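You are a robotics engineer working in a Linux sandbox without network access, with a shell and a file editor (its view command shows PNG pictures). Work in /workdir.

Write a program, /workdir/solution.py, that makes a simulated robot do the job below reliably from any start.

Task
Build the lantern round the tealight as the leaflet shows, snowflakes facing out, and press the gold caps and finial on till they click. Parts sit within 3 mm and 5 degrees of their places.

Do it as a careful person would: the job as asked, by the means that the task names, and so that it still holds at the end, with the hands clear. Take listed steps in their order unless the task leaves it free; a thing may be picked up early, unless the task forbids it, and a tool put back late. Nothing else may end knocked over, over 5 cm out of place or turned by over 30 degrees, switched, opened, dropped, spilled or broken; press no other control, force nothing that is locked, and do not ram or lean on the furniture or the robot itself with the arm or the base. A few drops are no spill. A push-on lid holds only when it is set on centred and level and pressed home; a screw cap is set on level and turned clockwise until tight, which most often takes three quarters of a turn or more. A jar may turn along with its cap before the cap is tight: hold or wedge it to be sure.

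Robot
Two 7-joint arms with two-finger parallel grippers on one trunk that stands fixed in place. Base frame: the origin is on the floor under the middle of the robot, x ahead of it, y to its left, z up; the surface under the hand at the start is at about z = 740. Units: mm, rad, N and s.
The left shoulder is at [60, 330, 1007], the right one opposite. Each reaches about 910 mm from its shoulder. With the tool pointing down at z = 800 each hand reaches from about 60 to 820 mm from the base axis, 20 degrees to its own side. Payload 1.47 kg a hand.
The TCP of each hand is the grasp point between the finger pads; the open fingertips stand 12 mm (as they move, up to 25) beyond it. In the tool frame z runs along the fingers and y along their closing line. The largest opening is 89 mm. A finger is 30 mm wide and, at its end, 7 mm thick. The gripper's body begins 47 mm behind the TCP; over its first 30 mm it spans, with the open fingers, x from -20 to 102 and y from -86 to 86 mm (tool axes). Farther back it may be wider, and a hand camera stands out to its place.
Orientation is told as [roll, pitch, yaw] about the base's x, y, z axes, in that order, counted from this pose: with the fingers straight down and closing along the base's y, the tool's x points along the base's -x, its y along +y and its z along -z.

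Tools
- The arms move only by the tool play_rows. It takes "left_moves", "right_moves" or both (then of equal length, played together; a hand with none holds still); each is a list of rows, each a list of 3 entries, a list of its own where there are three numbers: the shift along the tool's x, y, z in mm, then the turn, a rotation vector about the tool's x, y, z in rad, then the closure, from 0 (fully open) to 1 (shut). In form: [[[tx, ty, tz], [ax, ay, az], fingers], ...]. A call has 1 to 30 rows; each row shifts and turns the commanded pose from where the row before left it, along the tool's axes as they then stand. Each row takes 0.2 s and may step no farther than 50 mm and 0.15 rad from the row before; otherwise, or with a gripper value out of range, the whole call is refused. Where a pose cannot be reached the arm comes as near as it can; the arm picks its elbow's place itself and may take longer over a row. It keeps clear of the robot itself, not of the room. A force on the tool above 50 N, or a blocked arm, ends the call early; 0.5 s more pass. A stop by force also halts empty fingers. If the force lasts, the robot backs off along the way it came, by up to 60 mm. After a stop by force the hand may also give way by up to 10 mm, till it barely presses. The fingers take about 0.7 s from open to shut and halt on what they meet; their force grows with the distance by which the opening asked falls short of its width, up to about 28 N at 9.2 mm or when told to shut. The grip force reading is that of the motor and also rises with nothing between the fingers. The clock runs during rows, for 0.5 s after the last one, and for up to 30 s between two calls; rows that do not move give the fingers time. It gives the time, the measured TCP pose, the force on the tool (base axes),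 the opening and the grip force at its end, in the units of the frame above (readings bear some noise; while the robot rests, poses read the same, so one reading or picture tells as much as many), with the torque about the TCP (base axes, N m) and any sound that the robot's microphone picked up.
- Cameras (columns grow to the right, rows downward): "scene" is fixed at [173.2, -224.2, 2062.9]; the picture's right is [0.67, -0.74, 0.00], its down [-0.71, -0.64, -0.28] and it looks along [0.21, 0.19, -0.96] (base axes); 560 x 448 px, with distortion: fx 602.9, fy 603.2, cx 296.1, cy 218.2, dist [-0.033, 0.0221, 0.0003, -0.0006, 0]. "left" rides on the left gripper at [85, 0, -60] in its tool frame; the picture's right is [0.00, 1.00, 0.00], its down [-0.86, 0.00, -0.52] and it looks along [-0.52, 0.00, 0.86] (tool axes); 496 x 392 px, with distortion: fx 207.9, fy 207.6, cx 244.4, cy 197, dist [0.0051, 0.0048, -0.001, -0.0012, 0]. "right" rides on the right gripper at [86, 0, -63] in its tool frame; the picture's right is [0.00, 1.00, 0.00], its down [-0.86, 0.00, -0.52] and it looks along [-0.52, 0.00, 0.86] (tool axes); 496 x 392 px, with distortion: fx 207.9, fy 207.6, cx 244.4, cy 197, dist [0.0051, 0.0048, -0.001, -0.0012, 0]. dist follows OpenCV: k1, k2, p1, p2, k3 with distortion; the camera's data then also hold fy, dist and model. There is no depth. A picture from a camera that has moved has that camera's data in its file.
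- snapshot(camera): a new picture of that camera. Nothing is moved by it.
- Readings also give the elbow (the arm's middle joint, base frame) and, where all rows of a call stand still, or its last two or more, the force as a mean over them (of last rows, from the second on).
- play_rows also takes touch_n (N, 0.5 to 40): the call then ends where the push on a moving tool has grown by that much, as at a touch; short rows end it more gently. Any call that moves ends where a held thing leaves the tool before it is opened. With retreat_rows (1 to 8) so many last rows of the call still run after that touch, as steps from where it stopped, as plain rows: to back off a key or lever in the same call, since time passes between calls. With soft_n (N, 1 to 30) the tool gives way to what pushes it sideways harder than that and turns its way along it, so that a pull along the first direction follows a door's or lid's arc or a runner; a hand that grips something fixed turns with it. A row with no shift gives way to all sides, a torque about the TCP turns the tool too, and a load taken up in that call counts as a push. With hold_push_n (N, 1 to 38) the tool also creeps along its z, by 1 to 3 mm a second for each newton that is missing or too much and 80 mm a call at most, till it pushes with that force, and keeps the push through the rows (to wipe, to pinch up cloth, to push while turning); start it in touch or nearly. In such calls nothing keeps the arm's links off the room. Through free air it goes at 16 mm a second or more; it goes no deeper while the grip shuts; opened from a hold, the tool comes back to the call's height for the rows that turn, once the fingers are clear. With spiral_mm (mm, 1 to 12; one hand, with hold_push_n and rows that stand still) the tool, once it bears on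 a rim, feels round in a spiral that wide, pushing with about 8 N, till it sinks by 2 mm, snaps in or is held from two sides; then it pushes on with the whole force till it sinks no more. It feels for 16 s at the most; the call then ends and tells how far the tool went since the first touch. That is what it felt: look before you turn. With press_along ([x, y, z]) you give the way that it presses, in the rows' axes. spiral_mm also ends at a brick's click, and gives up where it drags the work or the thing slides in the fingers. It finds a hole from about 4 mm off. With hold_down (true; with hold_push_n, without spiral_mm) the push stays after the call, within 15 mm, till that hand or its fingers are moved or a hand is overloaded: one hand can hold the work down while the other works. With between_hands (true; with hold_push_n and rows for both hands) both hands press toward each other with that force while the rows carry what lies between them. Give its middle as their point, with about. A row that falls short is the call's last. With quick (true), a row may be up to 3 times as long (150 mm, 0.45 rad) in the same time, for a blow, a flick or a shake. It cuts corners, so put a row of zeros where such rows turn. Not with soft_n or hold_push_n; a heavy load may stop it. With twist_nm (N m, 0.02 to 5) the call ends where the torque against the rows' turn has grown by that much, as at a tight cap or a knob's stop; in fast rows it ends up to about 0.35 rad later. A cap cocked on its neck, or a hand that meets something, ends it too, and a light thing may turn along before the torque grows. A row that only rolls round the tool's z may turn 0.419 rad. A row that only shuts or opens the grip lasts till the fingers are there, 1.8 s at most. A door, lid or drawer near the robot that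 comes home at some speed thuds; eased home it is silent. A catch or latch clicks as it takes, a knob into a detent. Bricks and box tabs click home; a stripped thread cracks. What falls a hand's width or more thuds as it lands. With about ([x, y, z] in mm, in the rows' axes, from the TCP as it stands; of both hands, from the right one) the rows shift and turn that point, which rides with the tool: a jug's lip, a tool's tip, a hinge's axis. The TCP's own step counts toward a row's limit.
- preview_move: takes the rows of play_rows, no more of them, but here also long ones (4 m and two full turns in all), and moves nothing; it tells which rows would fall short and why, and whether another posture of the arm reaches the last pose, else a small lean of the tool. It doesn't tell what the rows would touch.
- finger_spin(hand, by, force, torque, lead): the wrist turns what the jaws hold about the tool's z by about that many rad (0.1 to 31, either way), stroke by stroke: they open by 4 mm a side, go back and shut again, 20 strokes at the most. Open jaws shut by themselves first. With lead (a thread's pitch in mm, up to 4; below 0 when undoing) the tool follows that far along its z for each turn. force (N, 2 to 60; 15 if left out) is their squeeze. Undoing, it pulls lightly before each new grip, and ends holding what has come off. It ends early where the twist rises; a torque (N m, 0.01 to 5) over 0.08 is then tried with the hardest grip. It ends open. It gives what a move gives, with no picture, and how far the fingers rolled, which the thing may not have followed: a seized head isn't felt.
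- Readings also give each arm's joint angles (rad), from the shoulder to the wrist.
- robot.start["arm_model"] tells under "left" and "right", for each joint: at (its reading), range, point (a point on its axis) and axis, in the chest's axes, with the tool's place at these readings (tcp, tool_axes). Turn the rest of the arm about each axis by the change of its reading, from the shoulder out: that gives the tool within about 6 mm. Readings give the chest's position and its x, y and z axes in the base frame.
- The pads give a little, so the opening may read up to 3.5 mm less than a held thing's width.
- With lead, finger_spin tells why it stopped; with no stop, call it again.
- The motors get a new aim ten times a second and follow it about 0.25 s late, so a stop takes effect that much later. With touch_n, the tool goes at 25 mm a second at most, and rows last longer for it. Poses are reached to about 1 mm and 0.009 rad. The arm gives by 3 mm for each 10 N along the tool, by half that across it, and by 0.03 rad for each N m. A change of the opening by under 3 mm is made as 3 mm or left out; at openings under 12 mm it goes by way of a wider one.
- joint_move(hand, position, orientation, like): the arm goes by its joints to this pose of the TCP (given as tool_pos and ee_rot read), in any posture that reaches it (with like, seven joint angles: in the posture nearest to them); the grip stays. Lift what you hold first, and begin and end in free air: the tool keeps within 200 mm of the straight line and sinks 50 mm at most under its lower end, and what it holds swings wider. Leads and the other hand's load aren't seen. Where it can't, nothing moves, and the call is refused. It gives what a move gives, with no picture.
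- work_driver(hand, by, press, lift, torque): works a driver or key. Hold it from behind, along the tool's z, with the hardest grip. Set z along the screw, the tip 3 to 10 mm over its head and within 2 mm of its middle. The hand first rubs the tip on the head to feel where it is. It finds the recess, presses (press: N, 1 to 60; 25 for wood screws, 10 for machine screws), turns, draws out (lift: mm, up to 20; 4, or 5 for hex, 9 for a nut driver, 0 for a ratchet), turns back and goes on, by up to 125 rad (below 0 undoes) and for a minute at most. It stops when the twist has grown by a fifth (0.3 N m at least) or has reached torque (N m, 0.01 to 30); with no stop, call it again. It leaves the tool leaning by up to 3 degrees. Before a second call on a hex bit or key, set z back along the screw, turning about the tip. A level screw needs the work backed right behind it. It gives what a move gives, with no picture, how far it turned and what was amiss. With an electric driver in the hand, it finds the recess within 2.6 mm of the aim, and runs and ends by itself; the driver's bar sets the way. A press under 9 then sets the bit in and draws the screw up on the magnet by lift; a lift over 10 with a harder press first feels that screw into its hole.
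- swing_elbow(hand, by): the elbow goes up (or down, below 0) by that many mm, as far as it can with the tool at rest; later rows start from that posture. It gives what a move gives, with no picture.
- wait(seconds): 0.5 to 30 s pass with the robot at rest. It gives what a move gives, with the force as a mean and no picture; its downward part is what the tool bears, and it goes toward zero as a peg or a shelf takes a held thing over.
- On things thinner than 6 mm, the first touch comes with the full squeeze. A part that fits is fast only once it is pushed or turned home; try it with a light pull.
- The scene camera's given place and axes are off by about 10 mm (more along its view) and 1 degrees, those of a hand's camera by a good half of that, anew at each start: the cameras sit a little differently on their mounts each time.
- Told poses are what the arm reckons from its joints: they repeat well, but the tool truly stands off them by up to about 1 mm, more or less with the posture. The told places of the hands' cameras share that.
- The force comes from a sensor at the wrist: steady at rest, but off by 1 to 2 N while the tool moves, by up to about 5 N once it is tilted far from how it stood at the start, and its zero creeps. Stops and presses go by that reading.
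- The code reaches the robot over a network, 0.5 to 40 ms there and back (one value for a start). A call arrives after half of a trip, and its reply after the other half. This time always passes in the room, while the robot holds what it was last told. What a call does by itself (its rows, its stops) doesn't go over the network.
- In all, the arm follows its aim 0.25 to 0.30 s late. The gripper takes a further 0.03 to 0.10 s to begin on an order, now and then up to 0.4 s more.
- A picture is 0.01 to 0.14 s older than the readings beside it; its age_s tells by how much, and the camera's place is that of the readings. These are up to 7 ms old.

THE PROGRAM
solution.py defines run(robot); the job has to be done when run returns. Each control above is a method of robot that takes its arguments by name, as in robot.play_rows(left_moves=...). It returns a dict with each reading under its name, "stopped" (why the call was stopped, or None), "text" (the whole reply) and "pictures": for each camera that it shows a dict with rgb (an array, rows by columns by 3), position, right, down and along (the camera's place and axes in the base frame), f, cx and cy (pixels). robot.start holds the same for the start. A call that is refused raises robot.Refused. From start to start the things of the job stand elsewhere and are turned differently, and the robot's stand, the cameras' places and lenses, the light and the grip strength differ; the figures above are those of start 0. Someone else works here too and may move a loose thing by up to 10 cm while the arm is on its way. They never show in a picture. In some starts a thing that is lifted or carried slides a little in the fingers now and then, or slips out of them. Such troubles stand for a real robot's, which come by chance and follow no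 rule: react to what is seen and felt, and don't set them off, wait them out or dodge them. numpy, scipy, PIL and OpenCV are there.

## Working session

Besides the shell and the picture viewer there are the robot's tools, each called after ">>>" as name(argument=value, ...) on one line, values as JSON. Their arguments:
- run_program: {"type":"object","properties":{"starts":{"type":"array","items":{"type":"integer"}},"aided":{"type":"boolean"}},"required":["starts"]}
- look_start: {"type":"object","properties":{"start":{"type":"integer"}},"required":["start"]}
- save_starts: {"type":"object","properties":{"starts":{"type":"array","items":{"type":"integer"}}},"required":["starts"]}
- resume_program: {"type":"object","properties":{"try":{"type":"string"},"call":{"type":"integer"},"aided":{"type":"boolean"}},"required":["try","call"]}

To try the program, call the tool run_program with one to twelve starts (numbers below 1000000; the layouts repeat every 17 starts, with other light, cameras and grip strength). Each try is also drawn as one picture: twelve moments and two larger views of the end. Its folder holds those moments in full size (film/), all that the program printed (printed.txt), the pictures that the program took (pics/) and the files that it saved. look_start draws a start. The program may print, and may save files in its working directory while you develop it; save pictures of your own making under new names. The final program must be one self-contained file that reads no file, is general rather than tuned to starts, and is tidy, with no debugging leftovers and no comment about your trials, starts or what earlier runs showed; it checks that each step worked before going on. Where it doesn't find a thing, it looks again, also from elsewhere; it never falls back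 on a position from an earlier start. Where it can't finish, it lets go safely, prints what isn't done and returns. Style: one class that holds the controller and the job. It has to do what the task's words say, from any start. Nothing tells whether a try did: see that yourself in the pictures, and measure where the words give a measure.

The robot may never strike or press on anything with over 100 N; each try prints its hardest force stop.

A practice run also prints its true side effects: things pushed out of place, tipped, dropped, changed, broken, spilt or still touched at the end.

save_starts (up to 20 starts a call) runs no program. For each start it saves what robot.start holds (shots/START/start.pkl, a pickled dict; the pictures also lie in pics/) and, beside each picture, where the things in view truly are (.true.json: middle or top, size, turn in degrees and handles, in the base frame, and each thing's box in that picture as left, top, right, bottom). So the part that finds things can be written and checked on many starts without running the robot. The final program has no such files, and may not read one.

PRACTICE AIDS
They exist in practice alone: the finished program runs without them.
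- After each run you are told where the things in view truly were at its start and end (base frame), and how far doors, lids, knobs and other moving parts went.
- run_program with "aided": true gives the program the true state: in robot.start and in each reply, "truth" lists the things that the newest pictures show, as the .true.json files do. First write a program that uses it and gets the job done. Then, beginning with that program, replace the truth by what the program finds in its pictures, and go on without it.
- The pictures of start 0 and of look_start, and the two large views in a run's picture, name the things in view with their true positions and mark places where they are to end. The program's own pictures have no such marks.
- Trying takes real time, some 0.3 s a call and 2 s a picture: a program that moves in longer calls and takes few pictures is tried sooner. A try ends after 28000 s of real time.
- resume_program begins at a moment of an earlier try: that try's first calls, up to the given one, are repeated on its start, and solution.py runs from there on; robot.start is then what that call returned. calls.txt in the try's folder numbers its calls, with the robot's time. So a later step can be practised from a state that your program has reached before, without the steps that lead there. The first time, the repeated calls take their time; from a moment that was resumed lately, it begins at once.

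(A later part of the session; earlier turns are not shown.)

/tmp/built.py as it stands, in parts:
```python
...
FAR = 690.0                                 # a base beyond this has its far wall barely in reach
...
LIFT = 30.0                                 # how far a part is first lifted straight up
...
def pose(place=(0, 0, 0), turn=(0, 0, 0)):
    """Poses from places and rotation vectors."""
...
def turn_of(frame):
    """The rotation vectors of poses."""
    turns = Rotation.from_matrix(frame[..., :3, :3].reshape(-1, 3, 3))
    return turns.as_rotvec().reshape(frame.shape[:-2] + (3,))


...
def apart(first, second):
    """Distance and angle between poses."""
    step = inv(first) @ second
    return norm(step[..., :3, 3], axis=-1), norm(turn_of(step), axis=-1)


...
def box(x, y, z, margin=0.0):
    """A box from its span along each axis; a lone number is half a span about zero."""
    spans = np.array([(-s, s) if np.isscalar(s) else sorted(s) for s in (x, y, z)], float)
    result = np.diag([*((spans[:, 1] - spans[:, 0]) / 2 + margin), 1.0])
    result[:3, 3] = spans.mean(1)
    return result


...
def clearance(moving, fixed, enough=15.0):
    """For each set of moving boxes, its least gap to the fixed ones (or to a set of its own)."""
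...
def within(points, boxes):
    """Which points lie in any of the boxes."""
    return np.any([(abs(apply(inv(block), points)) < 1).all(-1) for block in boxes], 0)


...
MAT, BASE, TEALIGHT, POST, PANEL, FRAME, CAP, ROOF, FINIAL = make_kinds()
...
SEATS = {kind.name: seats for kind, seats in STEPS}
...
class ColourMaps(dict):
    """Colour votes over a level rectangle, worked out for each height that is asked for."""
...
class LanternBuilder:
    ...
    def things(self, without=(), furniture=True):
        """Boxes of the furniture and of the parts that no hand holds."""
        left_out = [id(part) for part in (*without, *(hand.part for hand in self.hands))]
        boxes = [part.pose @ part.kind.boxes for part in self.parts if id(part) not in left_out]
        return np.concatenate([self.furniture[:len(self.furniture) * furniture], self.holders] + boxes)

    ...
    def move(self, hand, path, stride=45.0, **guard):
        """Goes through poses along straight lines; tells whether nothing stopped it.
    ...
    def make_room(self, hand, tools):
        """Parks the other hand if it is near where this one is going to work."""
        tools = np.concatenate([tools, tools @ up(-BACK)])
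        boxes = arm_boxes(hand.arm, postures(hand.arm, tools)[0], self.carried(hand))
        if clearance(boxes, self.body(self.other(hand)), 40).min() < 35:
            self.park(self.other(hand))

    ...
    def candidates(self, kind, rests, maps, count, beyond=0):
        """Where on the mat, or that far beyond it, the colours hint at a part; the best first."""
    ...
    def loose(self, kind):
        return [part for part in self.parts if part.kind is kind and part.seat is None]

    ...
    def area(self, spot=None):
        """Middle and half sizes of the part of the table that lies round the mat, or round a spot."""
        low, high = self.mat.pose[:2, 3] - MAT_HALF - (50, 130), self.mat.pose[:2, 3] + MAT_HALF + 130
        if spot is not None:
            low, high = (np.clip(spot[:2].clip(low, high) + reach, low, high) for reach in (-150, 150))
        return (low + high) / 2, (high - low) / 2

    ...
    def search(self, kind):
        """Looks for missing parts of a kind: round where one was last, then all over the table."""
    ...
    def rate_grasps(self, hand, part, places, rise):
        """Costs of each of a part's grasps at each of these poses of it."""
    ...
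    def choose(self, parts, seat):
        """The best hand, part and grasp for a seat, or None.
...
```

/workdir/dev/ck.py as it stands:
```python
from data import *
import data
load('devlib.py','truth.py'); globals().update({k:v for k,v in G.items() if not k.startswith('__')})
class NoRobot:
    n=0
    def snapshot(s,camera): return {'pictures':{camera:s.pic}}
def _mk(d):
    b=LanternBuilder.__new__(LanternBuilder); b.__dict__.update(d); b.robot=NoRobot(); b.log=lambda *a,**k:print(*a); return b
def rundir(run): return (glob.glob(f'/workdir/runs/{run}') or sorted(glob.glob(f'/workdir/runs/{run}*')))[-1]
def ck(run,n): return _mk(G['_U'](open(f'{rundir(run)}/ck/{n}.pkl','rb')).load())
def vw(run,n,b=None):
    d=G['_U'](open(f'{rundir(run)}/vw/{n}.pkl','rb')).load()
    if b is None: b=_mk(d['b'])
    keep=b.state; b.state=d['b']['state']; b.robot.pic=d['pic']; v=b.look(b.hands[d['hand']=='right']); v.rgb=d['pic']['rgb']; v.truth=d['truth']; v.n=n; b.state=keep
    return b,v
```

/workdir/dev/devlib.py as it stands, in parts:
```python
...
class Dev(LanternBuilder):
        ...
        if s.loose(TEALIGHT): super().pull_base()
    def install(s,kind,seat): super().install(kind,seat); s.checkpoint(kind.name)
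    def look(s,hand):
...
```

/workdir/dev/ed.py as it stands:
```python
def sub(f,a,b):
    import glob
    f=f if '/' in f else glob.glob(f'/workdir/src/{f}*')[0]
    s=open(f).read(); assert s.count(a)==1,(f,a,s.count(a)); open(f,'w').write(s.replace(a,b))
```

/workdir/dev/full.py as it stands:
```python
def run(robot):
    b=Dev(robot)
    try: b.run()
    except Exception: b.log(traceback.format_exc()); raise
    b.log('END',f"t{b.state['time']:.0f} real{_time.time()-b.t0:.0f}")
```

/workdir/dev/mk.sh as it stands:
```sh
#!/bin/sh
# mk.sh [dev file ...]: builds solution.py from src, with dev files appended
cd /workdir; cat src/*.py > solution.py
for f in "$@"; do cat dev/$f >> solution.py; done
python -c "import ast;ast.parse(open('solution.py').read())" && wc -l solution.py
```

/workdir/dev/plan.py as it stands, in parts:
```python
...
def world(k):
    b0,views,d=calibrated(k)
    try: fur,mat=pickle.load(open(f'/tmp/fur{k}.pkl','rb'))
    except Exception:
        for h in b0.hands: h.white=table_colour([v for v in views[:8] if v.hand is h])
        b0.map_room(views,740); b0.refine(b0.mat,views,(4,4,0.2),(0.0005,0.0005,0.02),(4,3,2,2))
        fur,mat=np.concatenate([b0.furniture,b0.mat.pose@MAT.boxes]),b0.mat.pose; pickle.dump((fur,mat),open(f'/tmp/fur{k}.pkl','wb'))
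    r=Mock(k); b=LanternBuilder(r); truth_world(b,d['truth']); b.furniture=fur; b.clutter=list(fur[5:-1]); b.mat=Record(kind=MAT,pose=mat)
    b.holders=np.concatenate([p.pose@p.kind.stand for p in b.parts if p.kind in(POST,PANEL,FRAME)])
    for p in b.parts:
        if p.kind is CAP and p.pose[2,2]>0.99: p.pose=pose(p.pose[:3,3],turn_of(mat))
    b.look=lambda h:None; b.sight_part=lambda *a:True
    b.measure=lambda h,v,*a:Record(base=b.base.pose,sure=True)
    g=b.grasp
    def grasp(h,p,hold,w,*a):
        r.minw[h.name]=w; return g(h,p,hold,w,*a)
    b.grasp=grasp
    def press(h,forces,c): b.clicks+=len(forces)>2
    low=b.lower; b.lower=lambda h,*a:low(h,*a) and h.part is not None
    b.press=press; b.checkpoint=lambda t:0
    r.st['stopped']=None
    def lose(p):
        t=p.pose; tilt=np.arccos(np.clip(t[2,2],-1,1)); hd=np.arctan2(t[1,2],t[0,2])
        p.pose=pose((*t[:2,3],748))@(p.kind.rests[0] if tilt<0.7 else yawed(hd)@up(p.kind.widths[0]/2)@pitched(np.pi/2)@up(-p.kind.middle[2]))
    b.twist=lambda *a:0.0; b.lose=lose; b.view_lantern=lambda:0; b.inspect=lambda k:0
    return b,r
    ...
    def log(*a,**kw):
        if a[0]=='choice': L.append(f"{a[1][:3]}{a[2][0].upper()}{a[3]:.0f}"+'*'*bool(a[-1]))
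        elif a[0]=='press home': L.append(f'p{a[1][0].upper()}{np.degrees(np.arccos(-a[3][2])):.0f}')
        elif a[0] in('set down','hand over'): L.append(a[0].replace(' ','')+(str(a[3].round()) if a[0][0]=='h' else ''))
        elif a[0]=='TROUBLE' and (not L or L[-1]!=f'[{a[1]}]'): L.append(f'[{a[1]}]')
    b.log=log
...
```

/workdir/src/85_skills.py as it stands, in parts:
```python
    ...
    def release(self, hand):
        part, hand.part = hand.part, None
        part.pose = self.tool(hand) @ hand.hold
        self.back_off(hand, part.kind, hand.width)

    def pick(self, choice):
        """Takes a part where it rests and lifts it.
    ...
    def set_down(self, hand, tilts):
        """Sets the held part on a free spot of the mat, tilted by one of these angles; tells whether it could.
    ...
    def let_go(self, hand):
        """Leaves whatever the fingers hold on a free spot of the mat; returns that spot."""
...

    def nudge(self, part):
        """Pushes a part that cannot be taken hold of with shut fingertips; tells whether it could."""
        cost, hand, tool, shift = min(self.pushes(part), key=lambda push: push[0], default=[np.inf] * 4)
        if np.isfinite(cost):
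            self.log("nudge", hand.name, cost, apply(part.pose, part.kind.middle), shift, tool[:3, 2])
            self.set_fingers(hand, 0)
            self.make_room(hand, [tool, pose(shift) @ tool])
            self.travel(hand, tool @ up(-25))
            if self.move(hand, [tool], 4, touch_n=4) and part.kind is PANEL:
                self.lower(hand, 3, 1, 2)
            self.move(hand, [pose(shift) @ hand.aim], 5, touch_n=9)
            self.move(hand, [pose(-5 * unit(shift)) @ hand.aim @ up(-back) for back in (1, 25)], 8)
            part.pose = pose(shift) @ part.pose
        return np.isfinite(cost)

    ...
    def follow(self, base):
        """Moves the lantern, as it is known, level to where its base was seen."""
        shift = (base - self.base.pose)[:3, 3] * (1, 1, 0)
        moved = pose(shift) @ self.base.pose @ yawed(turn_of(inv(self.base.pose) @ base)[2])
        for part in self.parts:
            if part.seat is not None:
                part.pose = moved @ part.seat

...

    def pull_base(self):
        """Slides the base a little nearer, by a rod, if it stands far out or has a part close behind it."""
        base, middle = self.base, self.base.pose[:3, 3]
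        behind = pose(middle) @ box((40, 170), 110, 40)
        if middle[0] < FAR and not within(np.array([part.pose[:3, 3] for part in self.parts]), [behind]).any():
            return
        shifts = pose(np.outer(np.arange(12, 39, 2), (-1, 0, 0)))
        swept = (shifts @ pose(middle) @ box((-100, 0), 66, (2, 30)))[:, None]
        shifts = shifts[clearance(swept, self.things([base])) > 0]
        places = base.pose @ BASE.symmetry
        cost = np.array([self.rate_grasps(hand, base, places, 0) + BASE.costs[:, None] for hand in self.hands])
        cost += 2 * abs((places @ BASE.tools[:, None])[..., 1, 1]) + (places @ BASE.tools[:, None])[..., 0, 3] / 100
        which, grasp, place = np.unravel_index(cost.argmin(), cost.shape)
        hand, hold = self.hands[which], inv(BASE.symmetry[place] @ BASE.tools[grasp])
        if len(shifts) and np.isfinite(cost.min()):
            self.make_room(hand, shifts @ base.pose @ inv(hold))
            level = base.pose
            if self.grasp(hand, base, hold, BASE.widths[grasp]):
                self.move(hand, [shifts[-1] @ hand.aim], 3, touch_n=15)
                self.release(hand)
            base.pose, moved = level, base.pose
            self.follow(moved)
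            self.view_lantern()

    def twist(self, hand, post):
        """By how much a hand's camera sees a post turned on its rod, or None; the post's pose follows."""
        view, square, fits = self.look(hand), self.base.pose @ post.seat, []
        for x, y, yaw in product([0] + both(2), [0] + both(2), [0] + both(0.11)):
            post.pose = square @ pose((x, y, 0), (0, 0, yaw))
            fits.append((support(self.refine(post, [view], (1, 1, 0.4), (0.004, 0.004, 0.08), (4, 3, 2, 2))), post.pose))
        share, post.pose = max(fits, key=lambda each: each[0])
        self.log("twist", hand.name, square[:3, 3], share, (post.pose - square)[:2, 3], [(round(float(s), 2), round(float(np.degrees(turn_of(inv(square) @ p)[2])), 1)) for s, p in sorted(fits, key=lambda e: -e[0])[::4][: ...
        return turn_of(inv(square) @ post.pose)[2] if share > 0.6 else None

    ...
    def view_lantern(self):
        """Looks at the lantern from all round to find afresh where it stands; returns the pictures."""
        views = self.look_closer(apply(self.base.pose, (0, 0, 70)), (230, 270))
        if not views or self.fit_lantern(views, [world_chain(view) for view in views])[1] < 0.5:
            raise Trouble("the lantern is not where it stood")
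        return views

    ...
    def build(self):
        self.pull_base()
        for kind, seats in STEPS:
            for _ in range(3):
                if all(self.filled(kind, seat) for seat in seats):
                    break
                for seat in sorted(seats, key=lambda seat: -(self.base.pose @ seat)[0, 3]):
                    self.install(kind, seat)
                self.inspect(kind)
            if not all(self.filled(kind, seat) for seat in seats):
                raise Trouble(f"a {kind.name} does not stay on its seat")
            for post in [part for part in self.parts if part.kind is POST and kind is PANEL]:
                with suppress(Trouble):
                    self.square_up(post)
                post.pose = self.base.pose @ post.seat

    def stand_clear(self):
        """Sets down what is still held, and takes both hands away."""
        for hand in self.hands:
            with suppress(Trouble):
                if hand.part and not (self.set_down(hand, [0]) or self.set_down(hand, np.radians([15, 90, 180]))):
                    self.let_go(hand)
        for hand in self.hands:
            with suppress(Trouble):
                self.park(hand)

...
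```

```bash
cd /workdir/dev; cat > e.py <<'E'
from ed import sub
s=open('/workdir/src/85_skills.py').read()
a=s.index('    def pull_base(self'); z=s.index('    def twist(self')
s=s[:a]+'''    def drag_base(self, goal):
        """Slides the base toward a pose by a rod, preferably one that has far to go."""
        base, level = self.base, self.base.pose
        places = np.concatenate([level @ BASE.symmetry, goal @ BASE.symmetry])
        starts, ends = np.split(places @ BASE.tools[:, None], 2, 1)
        cost = np.array([self.rate_grasps(hand, base, places, 0).reshape(-1, 2, 4).max(1) for hand in self.hands])
        cost += (BASE.costs[:, None] + 2 * abs(starts[..., 1, 1]) + starts[..., 0, 3] / 100
                 - norm((ends - starts)[..., :3, 3], axis=2) / 2)
        if np.isfinite(cost.min()):
            which, grasp, place = np.unravel_index(cost.argmin(), cost.shape)
            hand, hold = self.hands[which], inv(starts[grasp, place]) @ level
            self.make_room(hand, [starts[grasp, place], ends[grasp, place]])
            if self.grasp(hand, base, hold, BASE.widths[grasp]):
                self.move(hand, [goal @ inv(hold)], 3, touch_n=15)
                self.release(hand)
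            base.pose, moved = level, base.pose
            self.follow(moved)
            self.view_lantern()
            self.log("dragged", starts[grasp, place][:3, 3], (base.pose - goal)[:3, 3], round(turn_of(inv(goal) @ base.pose)[2] * 1000))

    def pull_base(self):
        """Slides the base a little nearer if it stands far out or has a part close behind it."""
        middle = self.base.pose[:3, 3]
        behind = pose(middle) @ box((40, 170), 110, 40)
        if middle[0] < FAR and not within(np.array([part.pose[:3, 3] for part in self.parts]), [behind]).any():
            return
        shifts = pose(np.outer(np.arange(12, 41, 2), (-1, 0, 0)))
        swept = (shifts @ pose(middle) @ box((-100, 0), 66, (2, 30)))[:, None]
        for goal in shifts[clearance(swept, self.things([self.base])) > 0][-1:] @ self.base.pose:
            for _ in range(3):
                distance, angle = apart(self.base.pose, goal)
                if distance + 46 * angle > 7:
                    self.drag_base(goal)

    def clear_round(self):
        """Brings those gold parts to the front that the lantern's walls would put out of reach."""
        room = self.furniture
        self.furniture = np.concatenate([room, [self.base.pose @ box(66, 66, (0, 140))]])
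        hemmed_in = [part for part in self.loose(CAP) + self.loose(FINIAL) if not any(np.isfinite(
            self.rate_grasps(hand, part, part.pose @ part.kind.symmetry, LIFT)).any() for hand in self.hands)]
        self.furniture = room
        for part in hemmed_in:
            choice = self.choose([part], SEATS[part.kind.name][0])
            self.log("hemmed in", part.kind.name, part.pose[:3, 3], bool(choice))
            if choice:
                with suppress(Trouble):
                    self.pick(choice)
                    self.put_down(choice.hand)
                self.put_down(choice.hand)
            if self.last_seen is not None:
                self.search(part.kind)

'''+s[z:]
open('/workdir/src/85_skills.py','w').write(s)
sub('85','''        self.pull_base()
''','''        self.pull_base()
        self.clear_round()
''')
sub('85','''                if hand.part and not (self.set_down(hand, [0]) or self.set_down(hand, np.radians([15, 90, 180]))):
                    self.let_go(hand)
''','''                self.put_down(hand)
''')
sub('85','''    def nudge(self, part):''','''    def put_down(self, hand):
        """Leaves on the mat what a hand may hold, as gently as it can."""
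        if hand.part and not (self.set_down(hand, [0]) or self.set_down(hand, np.radians([15, 30, 90, 105, 180]))):
            self.let_go(hand)

    def nudge(self, part):''')
sub('/workdir/dev/devlib.py','''    def install(s,kind,seat)''','''    def clear_round(s):
        if s.loose(TEALIGHT): super().clear_round()
    def install(s,kind,seat)''')
sub('/workdir/dev/plan.py','''        elif a[0]=='TROUBLE' ''','''        elif a[0] in('hemmed in','dragged'): L.append(a[0][:4]+str(a[-1]))
        elif a[0]=='TROUBLE' ''')
sub('/workdir/dev/plan.py','''b.lose=lose;''','''b.lose=lose; b.search=lambda k:0;''')
E
python e.py; sh mk.sh devlib.py full.py; (timeout 570 python plan.py 8 0 3 2 4 5 6 7 10 > /tmp/b1.txt 2>&1 &) ; timeout 570 python plan.py 9 1 11 12 13 14 15 16 > /tmp/b2.txt 2>&1; sleep 5; cat /tmp/b1.txt /tmp/b2.txt | cut -c1-330
```

```text
2303 solution.py
8 drag0 capL5 hemmTrue setdown teaL6 posL0 posR1 posR0 posR0 panR1 panL1 panL1 panL1 croR1 capL3 pL0 capL3 pR0 capR3 pR0 capR3 pR0 rooR0 finL35* setdown finR9 pL0 t631 cpu44
0 drag0 teaL2 posL0 posL0 posL1 posL1 panL0 panL1 panL0 panL1 croR2 capR4 pR0 capR4 pR0 capL7 pL0 capL36* setdown capL7 pR0 rooR0 finR9 pL0 t577 cpu40
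3 drag0 finR4 hemmTrue setdown teaL2 posL0 posR1 posR0 posR0 panR1 panR1 panL1 panL1 croR2 capL3 pL0 capL3 pR0 capR4 pR0 capL5 pL0 rooR1 finR10 pL0 t611 cpu48
2 teaL6 posL1 posR1 posR0 posR0 panR1 panR1 panL1 panL1 croR1 capR3 pR0 capR3 pR0 capR4 pR0 capR11 pR0 rooR0 finR35* setdown finR8 pR0 t560 cpu38
4 teaL3 posR1 posR0 posR0 posR0 panR1 panR1 panL2 panL1 croR1 capR2 pR0 capR3 pR0 capR3 pR0 capR5 pR0 rooR0 finR10 pR0 t532 cpu37
5 teaL2 posL0 posR1 posR0 posR0 panR1 panL1 panL1 panL1 croR3 capL3 pL0 capL3 pR0 capR4 pR0 capR4 pR0 rooR0 finR8 pL0 t543 cpu43
6 teaL2 posL1 posR1 posR0 posR0 panR1 panL1 panL1 panL1 croR1 capR2 pR0 capR3 pR0 capR3 pR0 capR35* setdown capR8 pR0 rooR0 finL8 pR0 t565 cpu41
7 teaR3 posR1 posR1 posR0 posR0 panL5 panR1 panL2 panL1 croR1 capR3 pR10 capR3 pR0 capR3 pR0 capR4 pR0 rooR0 finL8 pR0 t542 cpu37
9 drag0 capR4 hemmTrue setdown teaR7 posR1 posR1 posR0 posR1 panL10* handover[ 580. -203.  953.] panR2 panL6 panL15* handover[659.  55. 938.] ~ croR1 capR3 pR10 capR3 pR0 capR3 pR0 capR3 pR0 rooR0 finR9 pR0 t635 cpu44
1 drag0 finR5 hemmTrue setdown teaR2 posR1 posR0 posR0 posR0 panR2 ~ panR4 panL14* handover[660.  43. 933.] panL16* handover[ 558. -149.  888.] croR1 capR3 pR0 capR2 pR0 capR3 pR0 capR3 pR0 rooR1 finL10 pR0 t615 cpu47
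11 drag0 teaR2 posR1 posR1 posR0 posR1 panL5 ~ panL2 panL4* panL6* croR1 capR4 pR10 capR3 pRnan capR3 pR0 capL12 pR0 rooR0 finR35* setdown finR8 pR0 t583 cpu37
12 teaL2 posL1 posR1 posR0 posL1 panL1 panL1 panL1 panL1 croR1 capL3 pL0 capR3 pR0 capR3 pR0 capR3 pR0 rooR0 finL8 pL0 t543 cpu42
13 teaR3 posR1 posR0 posR0 posR0 panR1 ~ panL2 panL3 panL1 croR1 capR3 pR10 capR3 pR0 capR3 pR0 capR3 pR0 rooR0 finL8 pR0 t540 cpu37
14 teaL11* setdown teaL1 posL0 posL1 posR1 posR0 panR1 panR1 panL1 panL1 croR2 capL3 pL0 capL2 pL0 capL3 pL0 capL4 pL0 rooR1 finL38* setdown finL8 pR0 t598 cpu52
15 teaL2 posR1 posR0 posR0 posR0 panR1 panR1 panL1 panL1 croR1 capL3 pL0 capR3 pR0 capR3 pR0 capR13* pR0 rooR0 finR8 pR0 t546 cpu38
16 teaR2 posL1 posL1 posL0 posL0 panL1 panL1 panL1 panL1 croR2 capL4 pL10 capL4 pR10 capR3 pL0 capR4 pR0 rooR1 finR8 pL6 t565 cpu38
```

```bash
cd /workdir; grep -h "TROUBLE" runs/02[347]*/log.txt runs/034*/log.txt runs/044*/log.txt | cut -d' ' -f3- | cut -c1-70 | sort | uniq -c | sort -rn; for f in runs/027*/log.txt runs/034*/log.txt runs/044*/log.txt; do n=$(grep -m1 -n "not where it had" $f | cut -d: -f1); [ -n "$n" ] && echo "$f $(sed -n "$((n-1))p;${n}p" $f | cut -c1-70 | tr '\n' '|')"; done; sed -n '/def calibrate/,/def loose/p' src/75_finding.py
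```

```text
     15 the cap was not where it had been seen
      8 a panel cannot be taken hold of where it is seen
      6 the panel was not where it had been seen
      6 the crown frame was not where it had been seen
      6 no panel can be taken hold of
      5 the panel slipped out of the fingers
      5 a post cannot be taken hold of where it is seen
      5 a cap cannot be taken hold of where it is seen
      4 the finial was not where it had been seen
      4 the cap does not go home
      3 the cap does not find its way in
      3 no cap is to be found
      2 the tealight slipped out of the fingers
      2 the roof slipped out of the fingers
      2 the post slipped out of the fingers
      2 the left hand missed the panel
      2 the finial does not find its way in
      2 the cap slipped out of the fingers
      1 the tealight was not where it had been seen
      1 the tealight does not find its way in
      1 the post was not where it had been seen
      1 the panel holds fast where it rests
      1 the panel does not find its way in
runs/027_start34/log.txt 245 sight panel left 0.24 97 0.72 0.03|245 TROUBLE the panel was not where it had been seen|
runs/027_start39/log.txt 297 sight crown frame right 0.44 150 0.42 0.00|297 TROUBLE the crown frame was not where it had been seen|
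runs/027_start40/log.txt 184 width 24.40|186 TROUBLE the post was not where it had been seen|
runs/027_start42/log.txt 137 sight tealight right 0.41 13 2.71 0.00|137 TROUBLE the tealight was not where it had been seen|
runs/034_start56/log.txt 290 short [ 0.1  0.  -4.7]|292 TROUBLE the crown frame was not where it had been seen|
runs/034_start66/log.txt 408 sight cap right 0.38 54 2.31|408 TROUBLE the cap was not where it had been seen|
runs/044_start86/log.txt 538 sight finial right 0.35 48 0.66|538 TROUBLE the finial was not where it had been seen|
runs/044_start89/log.txt 482 sight finial right 0.22 59 2.72|482 TROUBLE the finial was not where it had been seen|
runs/044_start93/log.txt 302 width 28.40|304 TROUBLE the panel was not where it had been seen|
    def calibrate(self):
        """Finds the base, and from it how each camera truly sits on its hand; returns the views."""
        left, right = self.hands
        views = self.survey(right) + self.survey(left)
        for hand in self.hands:
            hand.white = table_colour([view for view in views if view.hand is hand])
        found = self.candidates(BASE, BASE.rests, self.map_room(views, TABLE_HEIGHT), 1)
        if not found:
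            raise Trouble("the base is not to be seen")
        self.base = Record(kind=BASE, pose=found[0][0][0], seat=EYE)
        self.parts = [self.base]
        self.furniture = np.concatenate([self.furniture, [self.mat.pose @ box(*MAT_HALF, (0, 108))]])
        close = [view for hand in (left, right)
                 for view in self.circle(hand, self.base.pose[:3, 3] + (0, 0, 16), (215, 250, 290), 7)]
        sights = self.refine(self.base, close, (15, 15, 3), (0.001, 0.001, 0.1), (16, 12, 8, 6, 4, 3, 2, 2))
        self.log("base", self.base.pose[:3, 3], len(close), support(sights))
        if len(close) < 10 or support(sights) < 0.6:
            raise Trouble("the base is not seen well enough")
        for hand in self.hands:
            hand.camera = link(hand.camera.pose)
        for view in views:
            view.colours = None
        return views + close

    def take_stock(self, views):
        """Finds the room and the parts, and notes the stands that the posts and panels leave behind."""
        maps = self.map_room(views, self.base.pose[2, 3] - MAT_THICKNESS)
        self.refine(self.mat, views, (4, 4, 0.2), (0.0005, 0.0005, 0.02), (4, 3, 2, 2))
        self.furniture = np.concatenate([self.furniture, self.mat.pose @ MAT.boxes])
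        maps = ColourMaps(views, *self.area())
        for kind, count, beyond in ((FRAME, 1, 130), (ROOF, 1, 130), (TEALIGHT, 1, 130), (POST, 4, 0), (PANEL, 4, 0)):
            self.find(kind, maps, count, beyond)
        self.holders = np.concatenate([self.holders] + [part.pose @ part.kind.stand for part in self.parts
                                                        if part.kind in (POST, PANEL, FRAME)])
        for panel in self.loose(PANEL):
            self.face_snowflakes(panel, views)
        self.find_gold(maps)
        for kind, _ in STEPS:
            self.search(kind)

    def loose(self, kind):
```

```bash
cd /workdir; sed -n '1,216p' src/75_finding.py
```

```text
    # ------------------------------------------------------------ finding things

    def on_mat(self, points, margin=0.0):
        return (abs(apply(inv(self.mat.pose), points)[..., :2]) < np.add(MAT_HALF, margin)).all(-1)

    def ground(self, point):
        """The height of the mat or the table under a point."""
        return self.mat.pose[2, 3] + MAT_THICKNESS * self.on_mat(point)

    def nearest(self, views, point, count):
        """Those views that show a point from nearest by."""
        seen = [(apply(chained(world_chain(view)), point), view) for view in views]
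        seen = [(norm(at), view) for at, view in seen if at[2] > 20 and in_picture(view, project(view, at), 20)]
        return [view for _, view in sorted(seen, key=lambda pair: pair[0])[:count]]

    def find_leaflet(self, views):
        """The box of the leaflet: in the leaning plane behind the mat where its colours agree best."""
        across, behind = np.arange(-450, 451, 5.0), np.arange(0, 150, 4.0)
        page = np.stack(np.meshgrid([0.0], across, np.arange(20, 300, 6.0), indexing="ij"), -1)[0]
        foot, lean = self.mat.pose @ pose((MAT_HALF[0], 0, 0)), pitched(LEAFLET_LEAN)
        colour = np.array([(votes(views, apply(foot @ pose((gap, 0, 0)) @ lean, page))[[GREEN, WOOD]] ** 3).sum((0, 2))
                           for gap in behind])
        planes = list(product(behind, np.arange(-0.25, 0.25, 0.01)))
        rows = np.array([np.round((gap - slope * across) / 4) for gap, slope in planes], int)
        agreed = colour[rows.clip(0, len(behind) - 1), np.arange(len(across))]
        best = agreed.sum(1).argmax()
        middle = np.average(across, weights=agreed[best] ** 2 + 1e-6)
        gap, slope = planes[best]
        return foot @ pose((gap, 0, 0)) @ yawed(slope) @ lean @ box((-3, 150), (middle - 245, middle + 265), (0, 340))

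    def map_room(self, views, height):
        """Finds the mat, the leaflet behind it and the cloth beside it; returns the colour maps."""
        maps = ColourMaps(views, (600, 0), (400, 640))
        patches = maps.patches(maps[height + MAT_THICKNESS][BLUE] > 0.5)
        if not patches or (abs(patches[0][2] - MAT_HALF) > 40).any():
            raise Trouble("the mat is not to be seen")
        self.mat = Record(kind=MAT, pose=up(height) @ patches[0][1])
        leaflet = self.find_leaflet(views)
        beside = ~self.on_mat(maps.grid, 25) & ~within(maps.grid + (0, 0, height + 20), grown(leaflet, 25)[None])
        cloths = [up(height) @ place @ box(*half, (0, 60), 10)
                  for area, place, half in maps.patches(beside & (maps[height + 20][GREEN] > 0.5)) if area > 2500]
        self.clutter = [leaflet] + cloths
        self.furnish(self.clutter, height)
        return maps

    def candidates(self, kind, rests, maps, count, beyond=0):
        """Where on the mat, or that far beyond it, the colours hint at a part; the best first."""
        found, on_mat, table = [], self.on_mat(maps.grid), self.mat.pose[2, 3]
        around = self.on_mat(maps.grid, beyond) & ~within(maps.grid + (0, 0, table + 2), self.furniture)
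        for height, allowed in ((MAT_THICKNESS, on_mat), (0, around & ~on_mat)):
            if allowed.any():
                found += maps.peaks(kind, yawed(turn_of(self.mat.pose)[2]) @ rests, table + height,
                                    count, 22, allowed)
        return sorted(found, key=lambda peak: -peak[1])[:count]

    def free(self, part):
        """Whether a part would be clear of all others."""
        others = [other.pose @ other.kind.boxes for other in self.parts if other is not part]
        gap = clearance((part.pose @ part.kind.boxes)[None], np.concatenate(others))[0]
        return gap > (8 if part.kind is PANEL else -5)

    def resting(self, part):
        """Whether a part would stay as it is: against another thing, or with its middle over its foot."""
        points, middle = apply(part.pose, part.kind.shape.points), apply(part.pose, part.kind.middle)
        foot = np.float32(points[points[:, 2] < self.ground(points) + 4, :2])
        if len(foot) and cv2.pointPolygonTest(cv2.convexHull(foot), middle[:2].tolist(), True) > -5:
            return True
        props = [*self.things(furniture=False), *(self.clutter if len(foot) else ())]
        return clearance((part.pose @ part.kind.boxes)[None], np.array(props))[0] < 5

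    def best_fit(self, kind, starts, views):
        """A part fitted to the views from each of these poses: the best one, and its support."""
        parts = [Record(kind=kind, pose=start, seat=None) for start in starts]
        shares = [support(self.refine(part, views, (4, 4, 0.4), (0.002, 0.002, 0.1), (4, 3, 2, 2, 2)))
                  for part in parts]
        level = parts[np.argmax(shares)]
        tilted = Record(**vars(level))
        share = support(self.refine(tilted, views, 3, 0.08, (6, 4, 3, 2, 2))) if kind in (FRAME, ROOF) else 0
        return (tilted, share) if share > max(max(shares) + 0.08, 0.7) else (level, max(shares))

    def look_closer(self, point, distances, count=3):
        """Pictures from round a point, by whichever hand gets there."""
        views = []
        for farther, hand in product((0, 50, 110), sorted(self.hands, key=lambda hand: norm(hand.arm.points[0] - point))):
            if len(views) < count:
                views += self.circle(hand, point, np.add(distances, farther), count)
        return views

    def find(self, kind, maps, count, beyond):
        """Looks for that many parts of a kind, and adds those that it finds to the known ones."""
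        found = []
        for starts, score in self.candidates(kind, kind.rests, maps, 2 * count + 1, beyond):
            views = self.nearest(maps.views, apply(starts[0], kind.middle), 10)
            if views and self.free(Record(kind=kind, pose=starts[0])):
                part, share = self.best_fit(kind, starts, views)
                found.append(Record(part=part, share=share, score=score + share, starts=starts))
        for guess in sorted(found, key=lambda guess: -guess.score):
            part, share = guess.part, guess.share
            if not count or guess.score < 0.8 or not self.free(part):
                continue
            if share < 0.6:
                part, share = self.best_fit(kind, [part.pose, *guess.starts], self.look_over(part, (210, 250)))
            self.parts += [part] * int(share > 0.55)
            self.log("found", kind.name, part.pose[:3, 3], float(guess.score), guess.share, share)
            count -= int(share > 0.55)

    def greenness(self, panel, views):
        """How much greener a panel looks from its y side than from the other."""
        points, total = apply(panel.pose, PANEL.face), 0
        others = box_planes(self.things([panel], furniture=False))
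        for view in views:
            eye = inv(chained(world_chain(view)))[:3, 3]
            shares = votes([view], points[None])[:, 0] @ ~blocked(points, eye, others) / len(points)
            facing = unit(eye - points.mean(0)) @ panel.pose[:3, 1]
            total += (shares[GREEN] - shares[GREY] - shares[LIGHT]) * np.sign(facing) * (abs(facing) > 0.15)
        return total

    def face_snowflakes(self, panel, views):
        """Turns a panel's pose so that its y points to the green side with the snowflakes."""
        green = self.greenness(panel, views)
        if abs(green) < 0.6:
            green += self.greenness(panel, self.look_closer(apply(panel.pose, PANEL.middle), (210, 250), 4))
        self.log("green", float(green))
        if green < 0:
            panel.pose = panel.pose @ yawed(np.pi)

    def identify(self, guesses, views, shift, turn, tint=2.0):
        """Of guesses of a kind and a pose, the one that fits the views best: its score and the part.

        Its colours count so many times as much as its edges.
        """
        def trial(kind, start, reaches):
            part = Record(kind=kind, pose=start, seat=None)
            sights = self.refine(part, views, shift, turn, reaches)
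            score = support(sights) + (tint and tint * min(overlap(sights, kind.colours), support(sights) + 0.4))
            sunk = self.ground(apply(part.pose, kind.middle)) - apply(part.pose, kind.shape.points)[:, 2].min()
            return score / (1 + 0.775 * tint) - max(0, sunk - 2) / 40, part, sights

        if not views:
            return 0, None
        trials = sorted((trial(kind, start, (6, 4, 3)) for kind, start in guesses), key=lambda t: -t[0])
        trials = sorted((trial(part.kind, part.pose, (3, 2, 2)) for _, part, _ in trials[:8]), key=lambda t: -t[0])
        self.log("identify", apply(trials[0][1].pose, trials[0][1].kind.middle), *[f"{p.kind.name[:3]}{np.degrees(np.arccos(p.pose[2,2].clip(-1,1))):.0f}/{np.degrees(np.arctan2(p.pose[1,2],p.pose[0,2])):.0f}:{s:.2f}" for s, p, _ in trials], sights=trials[0][2])
        return trials[0][:2]

    def shake_fit(self, part, views, tint):
        """Fits a part freely from poses that look like its own or lie near it: the best score and the part."""
        kind = part.kind
        for jolt in (0, 3, 2, 0):
            turns = [EYE] * 20 if jolt else kind.lookalikes
            steps = self.chance.normal(size=(2, len(turns), 3)) * jolt
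            turns = [EYE, *(pose(steps[0], steps[1] / kind.radius) @ turns)]
            starts = part.pose @ pose(kind.middle) @ turns @ pose(-kind.middle)
            score, part = self.identify([(kind, start) for start in starts], views, 3, 0.15, tint)
        return score, part

    def look_over(self, part, distances, count=3):
        """Close pictures of what may be a part, taken so as to keep clear of it."""
        self.parts.append(part)
        views = self.look_closer(apply(part.pose, part.kind.middle), distances, count)
        self.parts.pop()
        return views

    def identify_gold(self, place, views):
        """Which gold part rests near a place, and how: its score and the part."""
        maps = ColourMaps(views, place[:2], (22, 22))
        patches = maps.patches(maps[place[2] + 8][GOLD] > 0.7)
        spot = pose((*(patches[0][1][:2, 3] if patches else place[:2]), place[2]), turn_of(self.mat.pose))
        guesses = [(kind, spot @ rest) for kind in (CAP, FINIAL) for rest in kind.rests]
        score, part = self.identify(guesses, views, (3, 3, 0.4), (0.02, 0.02, 0.25))
        if 0.5 < score < 0.8:
            better, other = self.shake_fit(part, views, 2)
            if better > max(score + 0.06, 0.75):
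                return better, other
        return score, part

    def find_gold(self, maps):
        """Looks closely at the gold spots on the mat and round it till no cap or finial is missing."""
        views = []
        for starts, _ in self.candidates(CAP, EYE[None], maps, self.missing(CAP) + self.missing(FINIAL) + 3, 130):
            spot = Record(kind=CAP, pose=starts[0])
            if self.missing(CAP) + self.missing(FINIAL) > 0 and self.free(spot):
                place = spot.pose[:3, 3]
                close = [view for view in self.nearest(views, place, 3) if norm(view.tool[:3, 3] - place) < 120]
                if len(close) < 3:
                    close = self.look_over(spot, (160, 190))
                    views += close
                score, part = self.identify_gold(place, close)
                if score > 0.62 and self.free(part):
                    self.parts.append(part)

    def best_stray(self, kind, views, middle, half):
        """The likeliest poses of a fallen part in a rectangle, each as a score and a part; the best first."""
        maps = ColourMaps(self.unexplained(views, kind), middle, half, doubt=1.5)
        found = [self.identify([(kind, start) for start in starts],
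                               self.nearest(maps.views, apply(starts[0], kind.middle), 6), 4, 0.15, 1)
                 for starts in maps.strays(kind, self.ground, grown(self.things(), 1), self.chance)]
        return sorted((guess for guess in found if guess[0] > 0.4), key=lambda guess: -guess[0])

    def find_fallen(self, kind, views, area):
        """Looks for a part that has fallen, and may lie anyhow and on top of other things."""
        for _, part in self.best_stray(kind, views, *area)[:3]:
            middle = apply(part.pose, kind.middle)
            close = self.look_over(part, np.add((150, 190), 1.2 * kind.radius), 4) + self.nearest(views, middle, 2)
            guesses = [part] + [other for _, other in self.best_stray(kind, close, middle[:2], [kind.radius + 15] * 2)]
            close = self.unexplained(close, kind)
            score, part = self.identify([(kind, guess.pose) for guess in guesses], close, 3, 0.15, 1)
            score, part = self.shake_fit(part, close, 1)
            if score > 0.62 and self.resting(part):
                part.pose = max(part.pose @ kind.symmetry, key=lambda alike: alike[2, 2].round(3))
                if kind is TEALIGHT:
                    part.pose = max(part.pose @ either_way_up(16, 1), key=lambda way: flame(close, way) + way[2, 2] / 3)
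                self.parts.append(part)
                return
```

```bash
cd /workdir/dev; cat > /tmp/t.py <<'E'
import sys,re; sys.path.insert(0,'/workdir/dev')
from ck import *
for d in sorted(glob.glob('/workdir/runs/044_*')+glob.glob('/workdir/runs/034_*')+glob.glob('/workdir/runs/026_*')):
    run=d.split('/')[-1]; T=[l.split() for l in open(d+'/trace.txt')]
    ns=[int(t[0]) for i,t in enumerate(T) if t[1]=='snap' and int(t[0])>60 and re.search(r', 108[3-7]\.\d\] F',' '.join(T[i-1]))]
    groups=[]
    for n in ns:
        if groups and n-groups[-1][-1]<8 and len(groups[-1])<8: groups[-1].append(n)
        else: groups.append([n])
    for g in [g for g in groups if len(g)>=7][:2]:
        try:
            b=vw(run,g[0])[0]; views=[vw(run,n,b)[1] for n in g]
        except Exception as e: print(run,'err',repr(e)[:50]); continue
        c=b.candidates(BASE,BASE.rests,ColourMaps(views,*b.area()),3)
        print(run,g[0],sum(p.seat is not None for p in b.parts),[((s[0]-b.base.pose)[:2,3].round(),round(np.degrees(min(apart(b.base.pose,s[0]@BASE.symmetry)[1]))),round(float(sc),2)) for s,sc in c])
E
python /tmp/t.py
```

```text
026_start3 161 1 [(array([ 0., -0.]), 2, 0.85), (array([-17., -15.]), 42, 0.58), (array([-15.,  17.]), 42, 0.57)]
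026_start3 181 1 [(array([ 0., -0.]), 2, 0.78), (array([-17., -15.]), 42, 0.55), (array([  55., -158.]), 18, 0.53)]
026_start4 306 7 [(array([  44., -160.]), 1, 0.46), (array([  44., -205.]), 1, 0.39), (array([  89., -158.]), 1, 0.35)]
026_start4 706 15 [(array([48.,  2.]), 1, 0.36), (array([-5., -1.]), 1, 0.34), (array([-57.,   2.]), 1, 0.31)]
026_start7 527 14 [(array([-3., -1.]), 0, 0.31), (array([  2., -58.]), 0, 0.29), (array([37., -1.]), 0, 0.29)]
026_start7 547 14 [(array([-61.,  -1.]), 0, 0.29), (array([-3.,  2.]), 0, 0.29), (array([-11.,  52.]), 10, 0.28)]
044_start95 90 1 [(array([-0., -3.]), 0, 0.8), (array([15., 15.]), 40, 0.55), (array([ 17., -18.]), 40, 0.55)]
```

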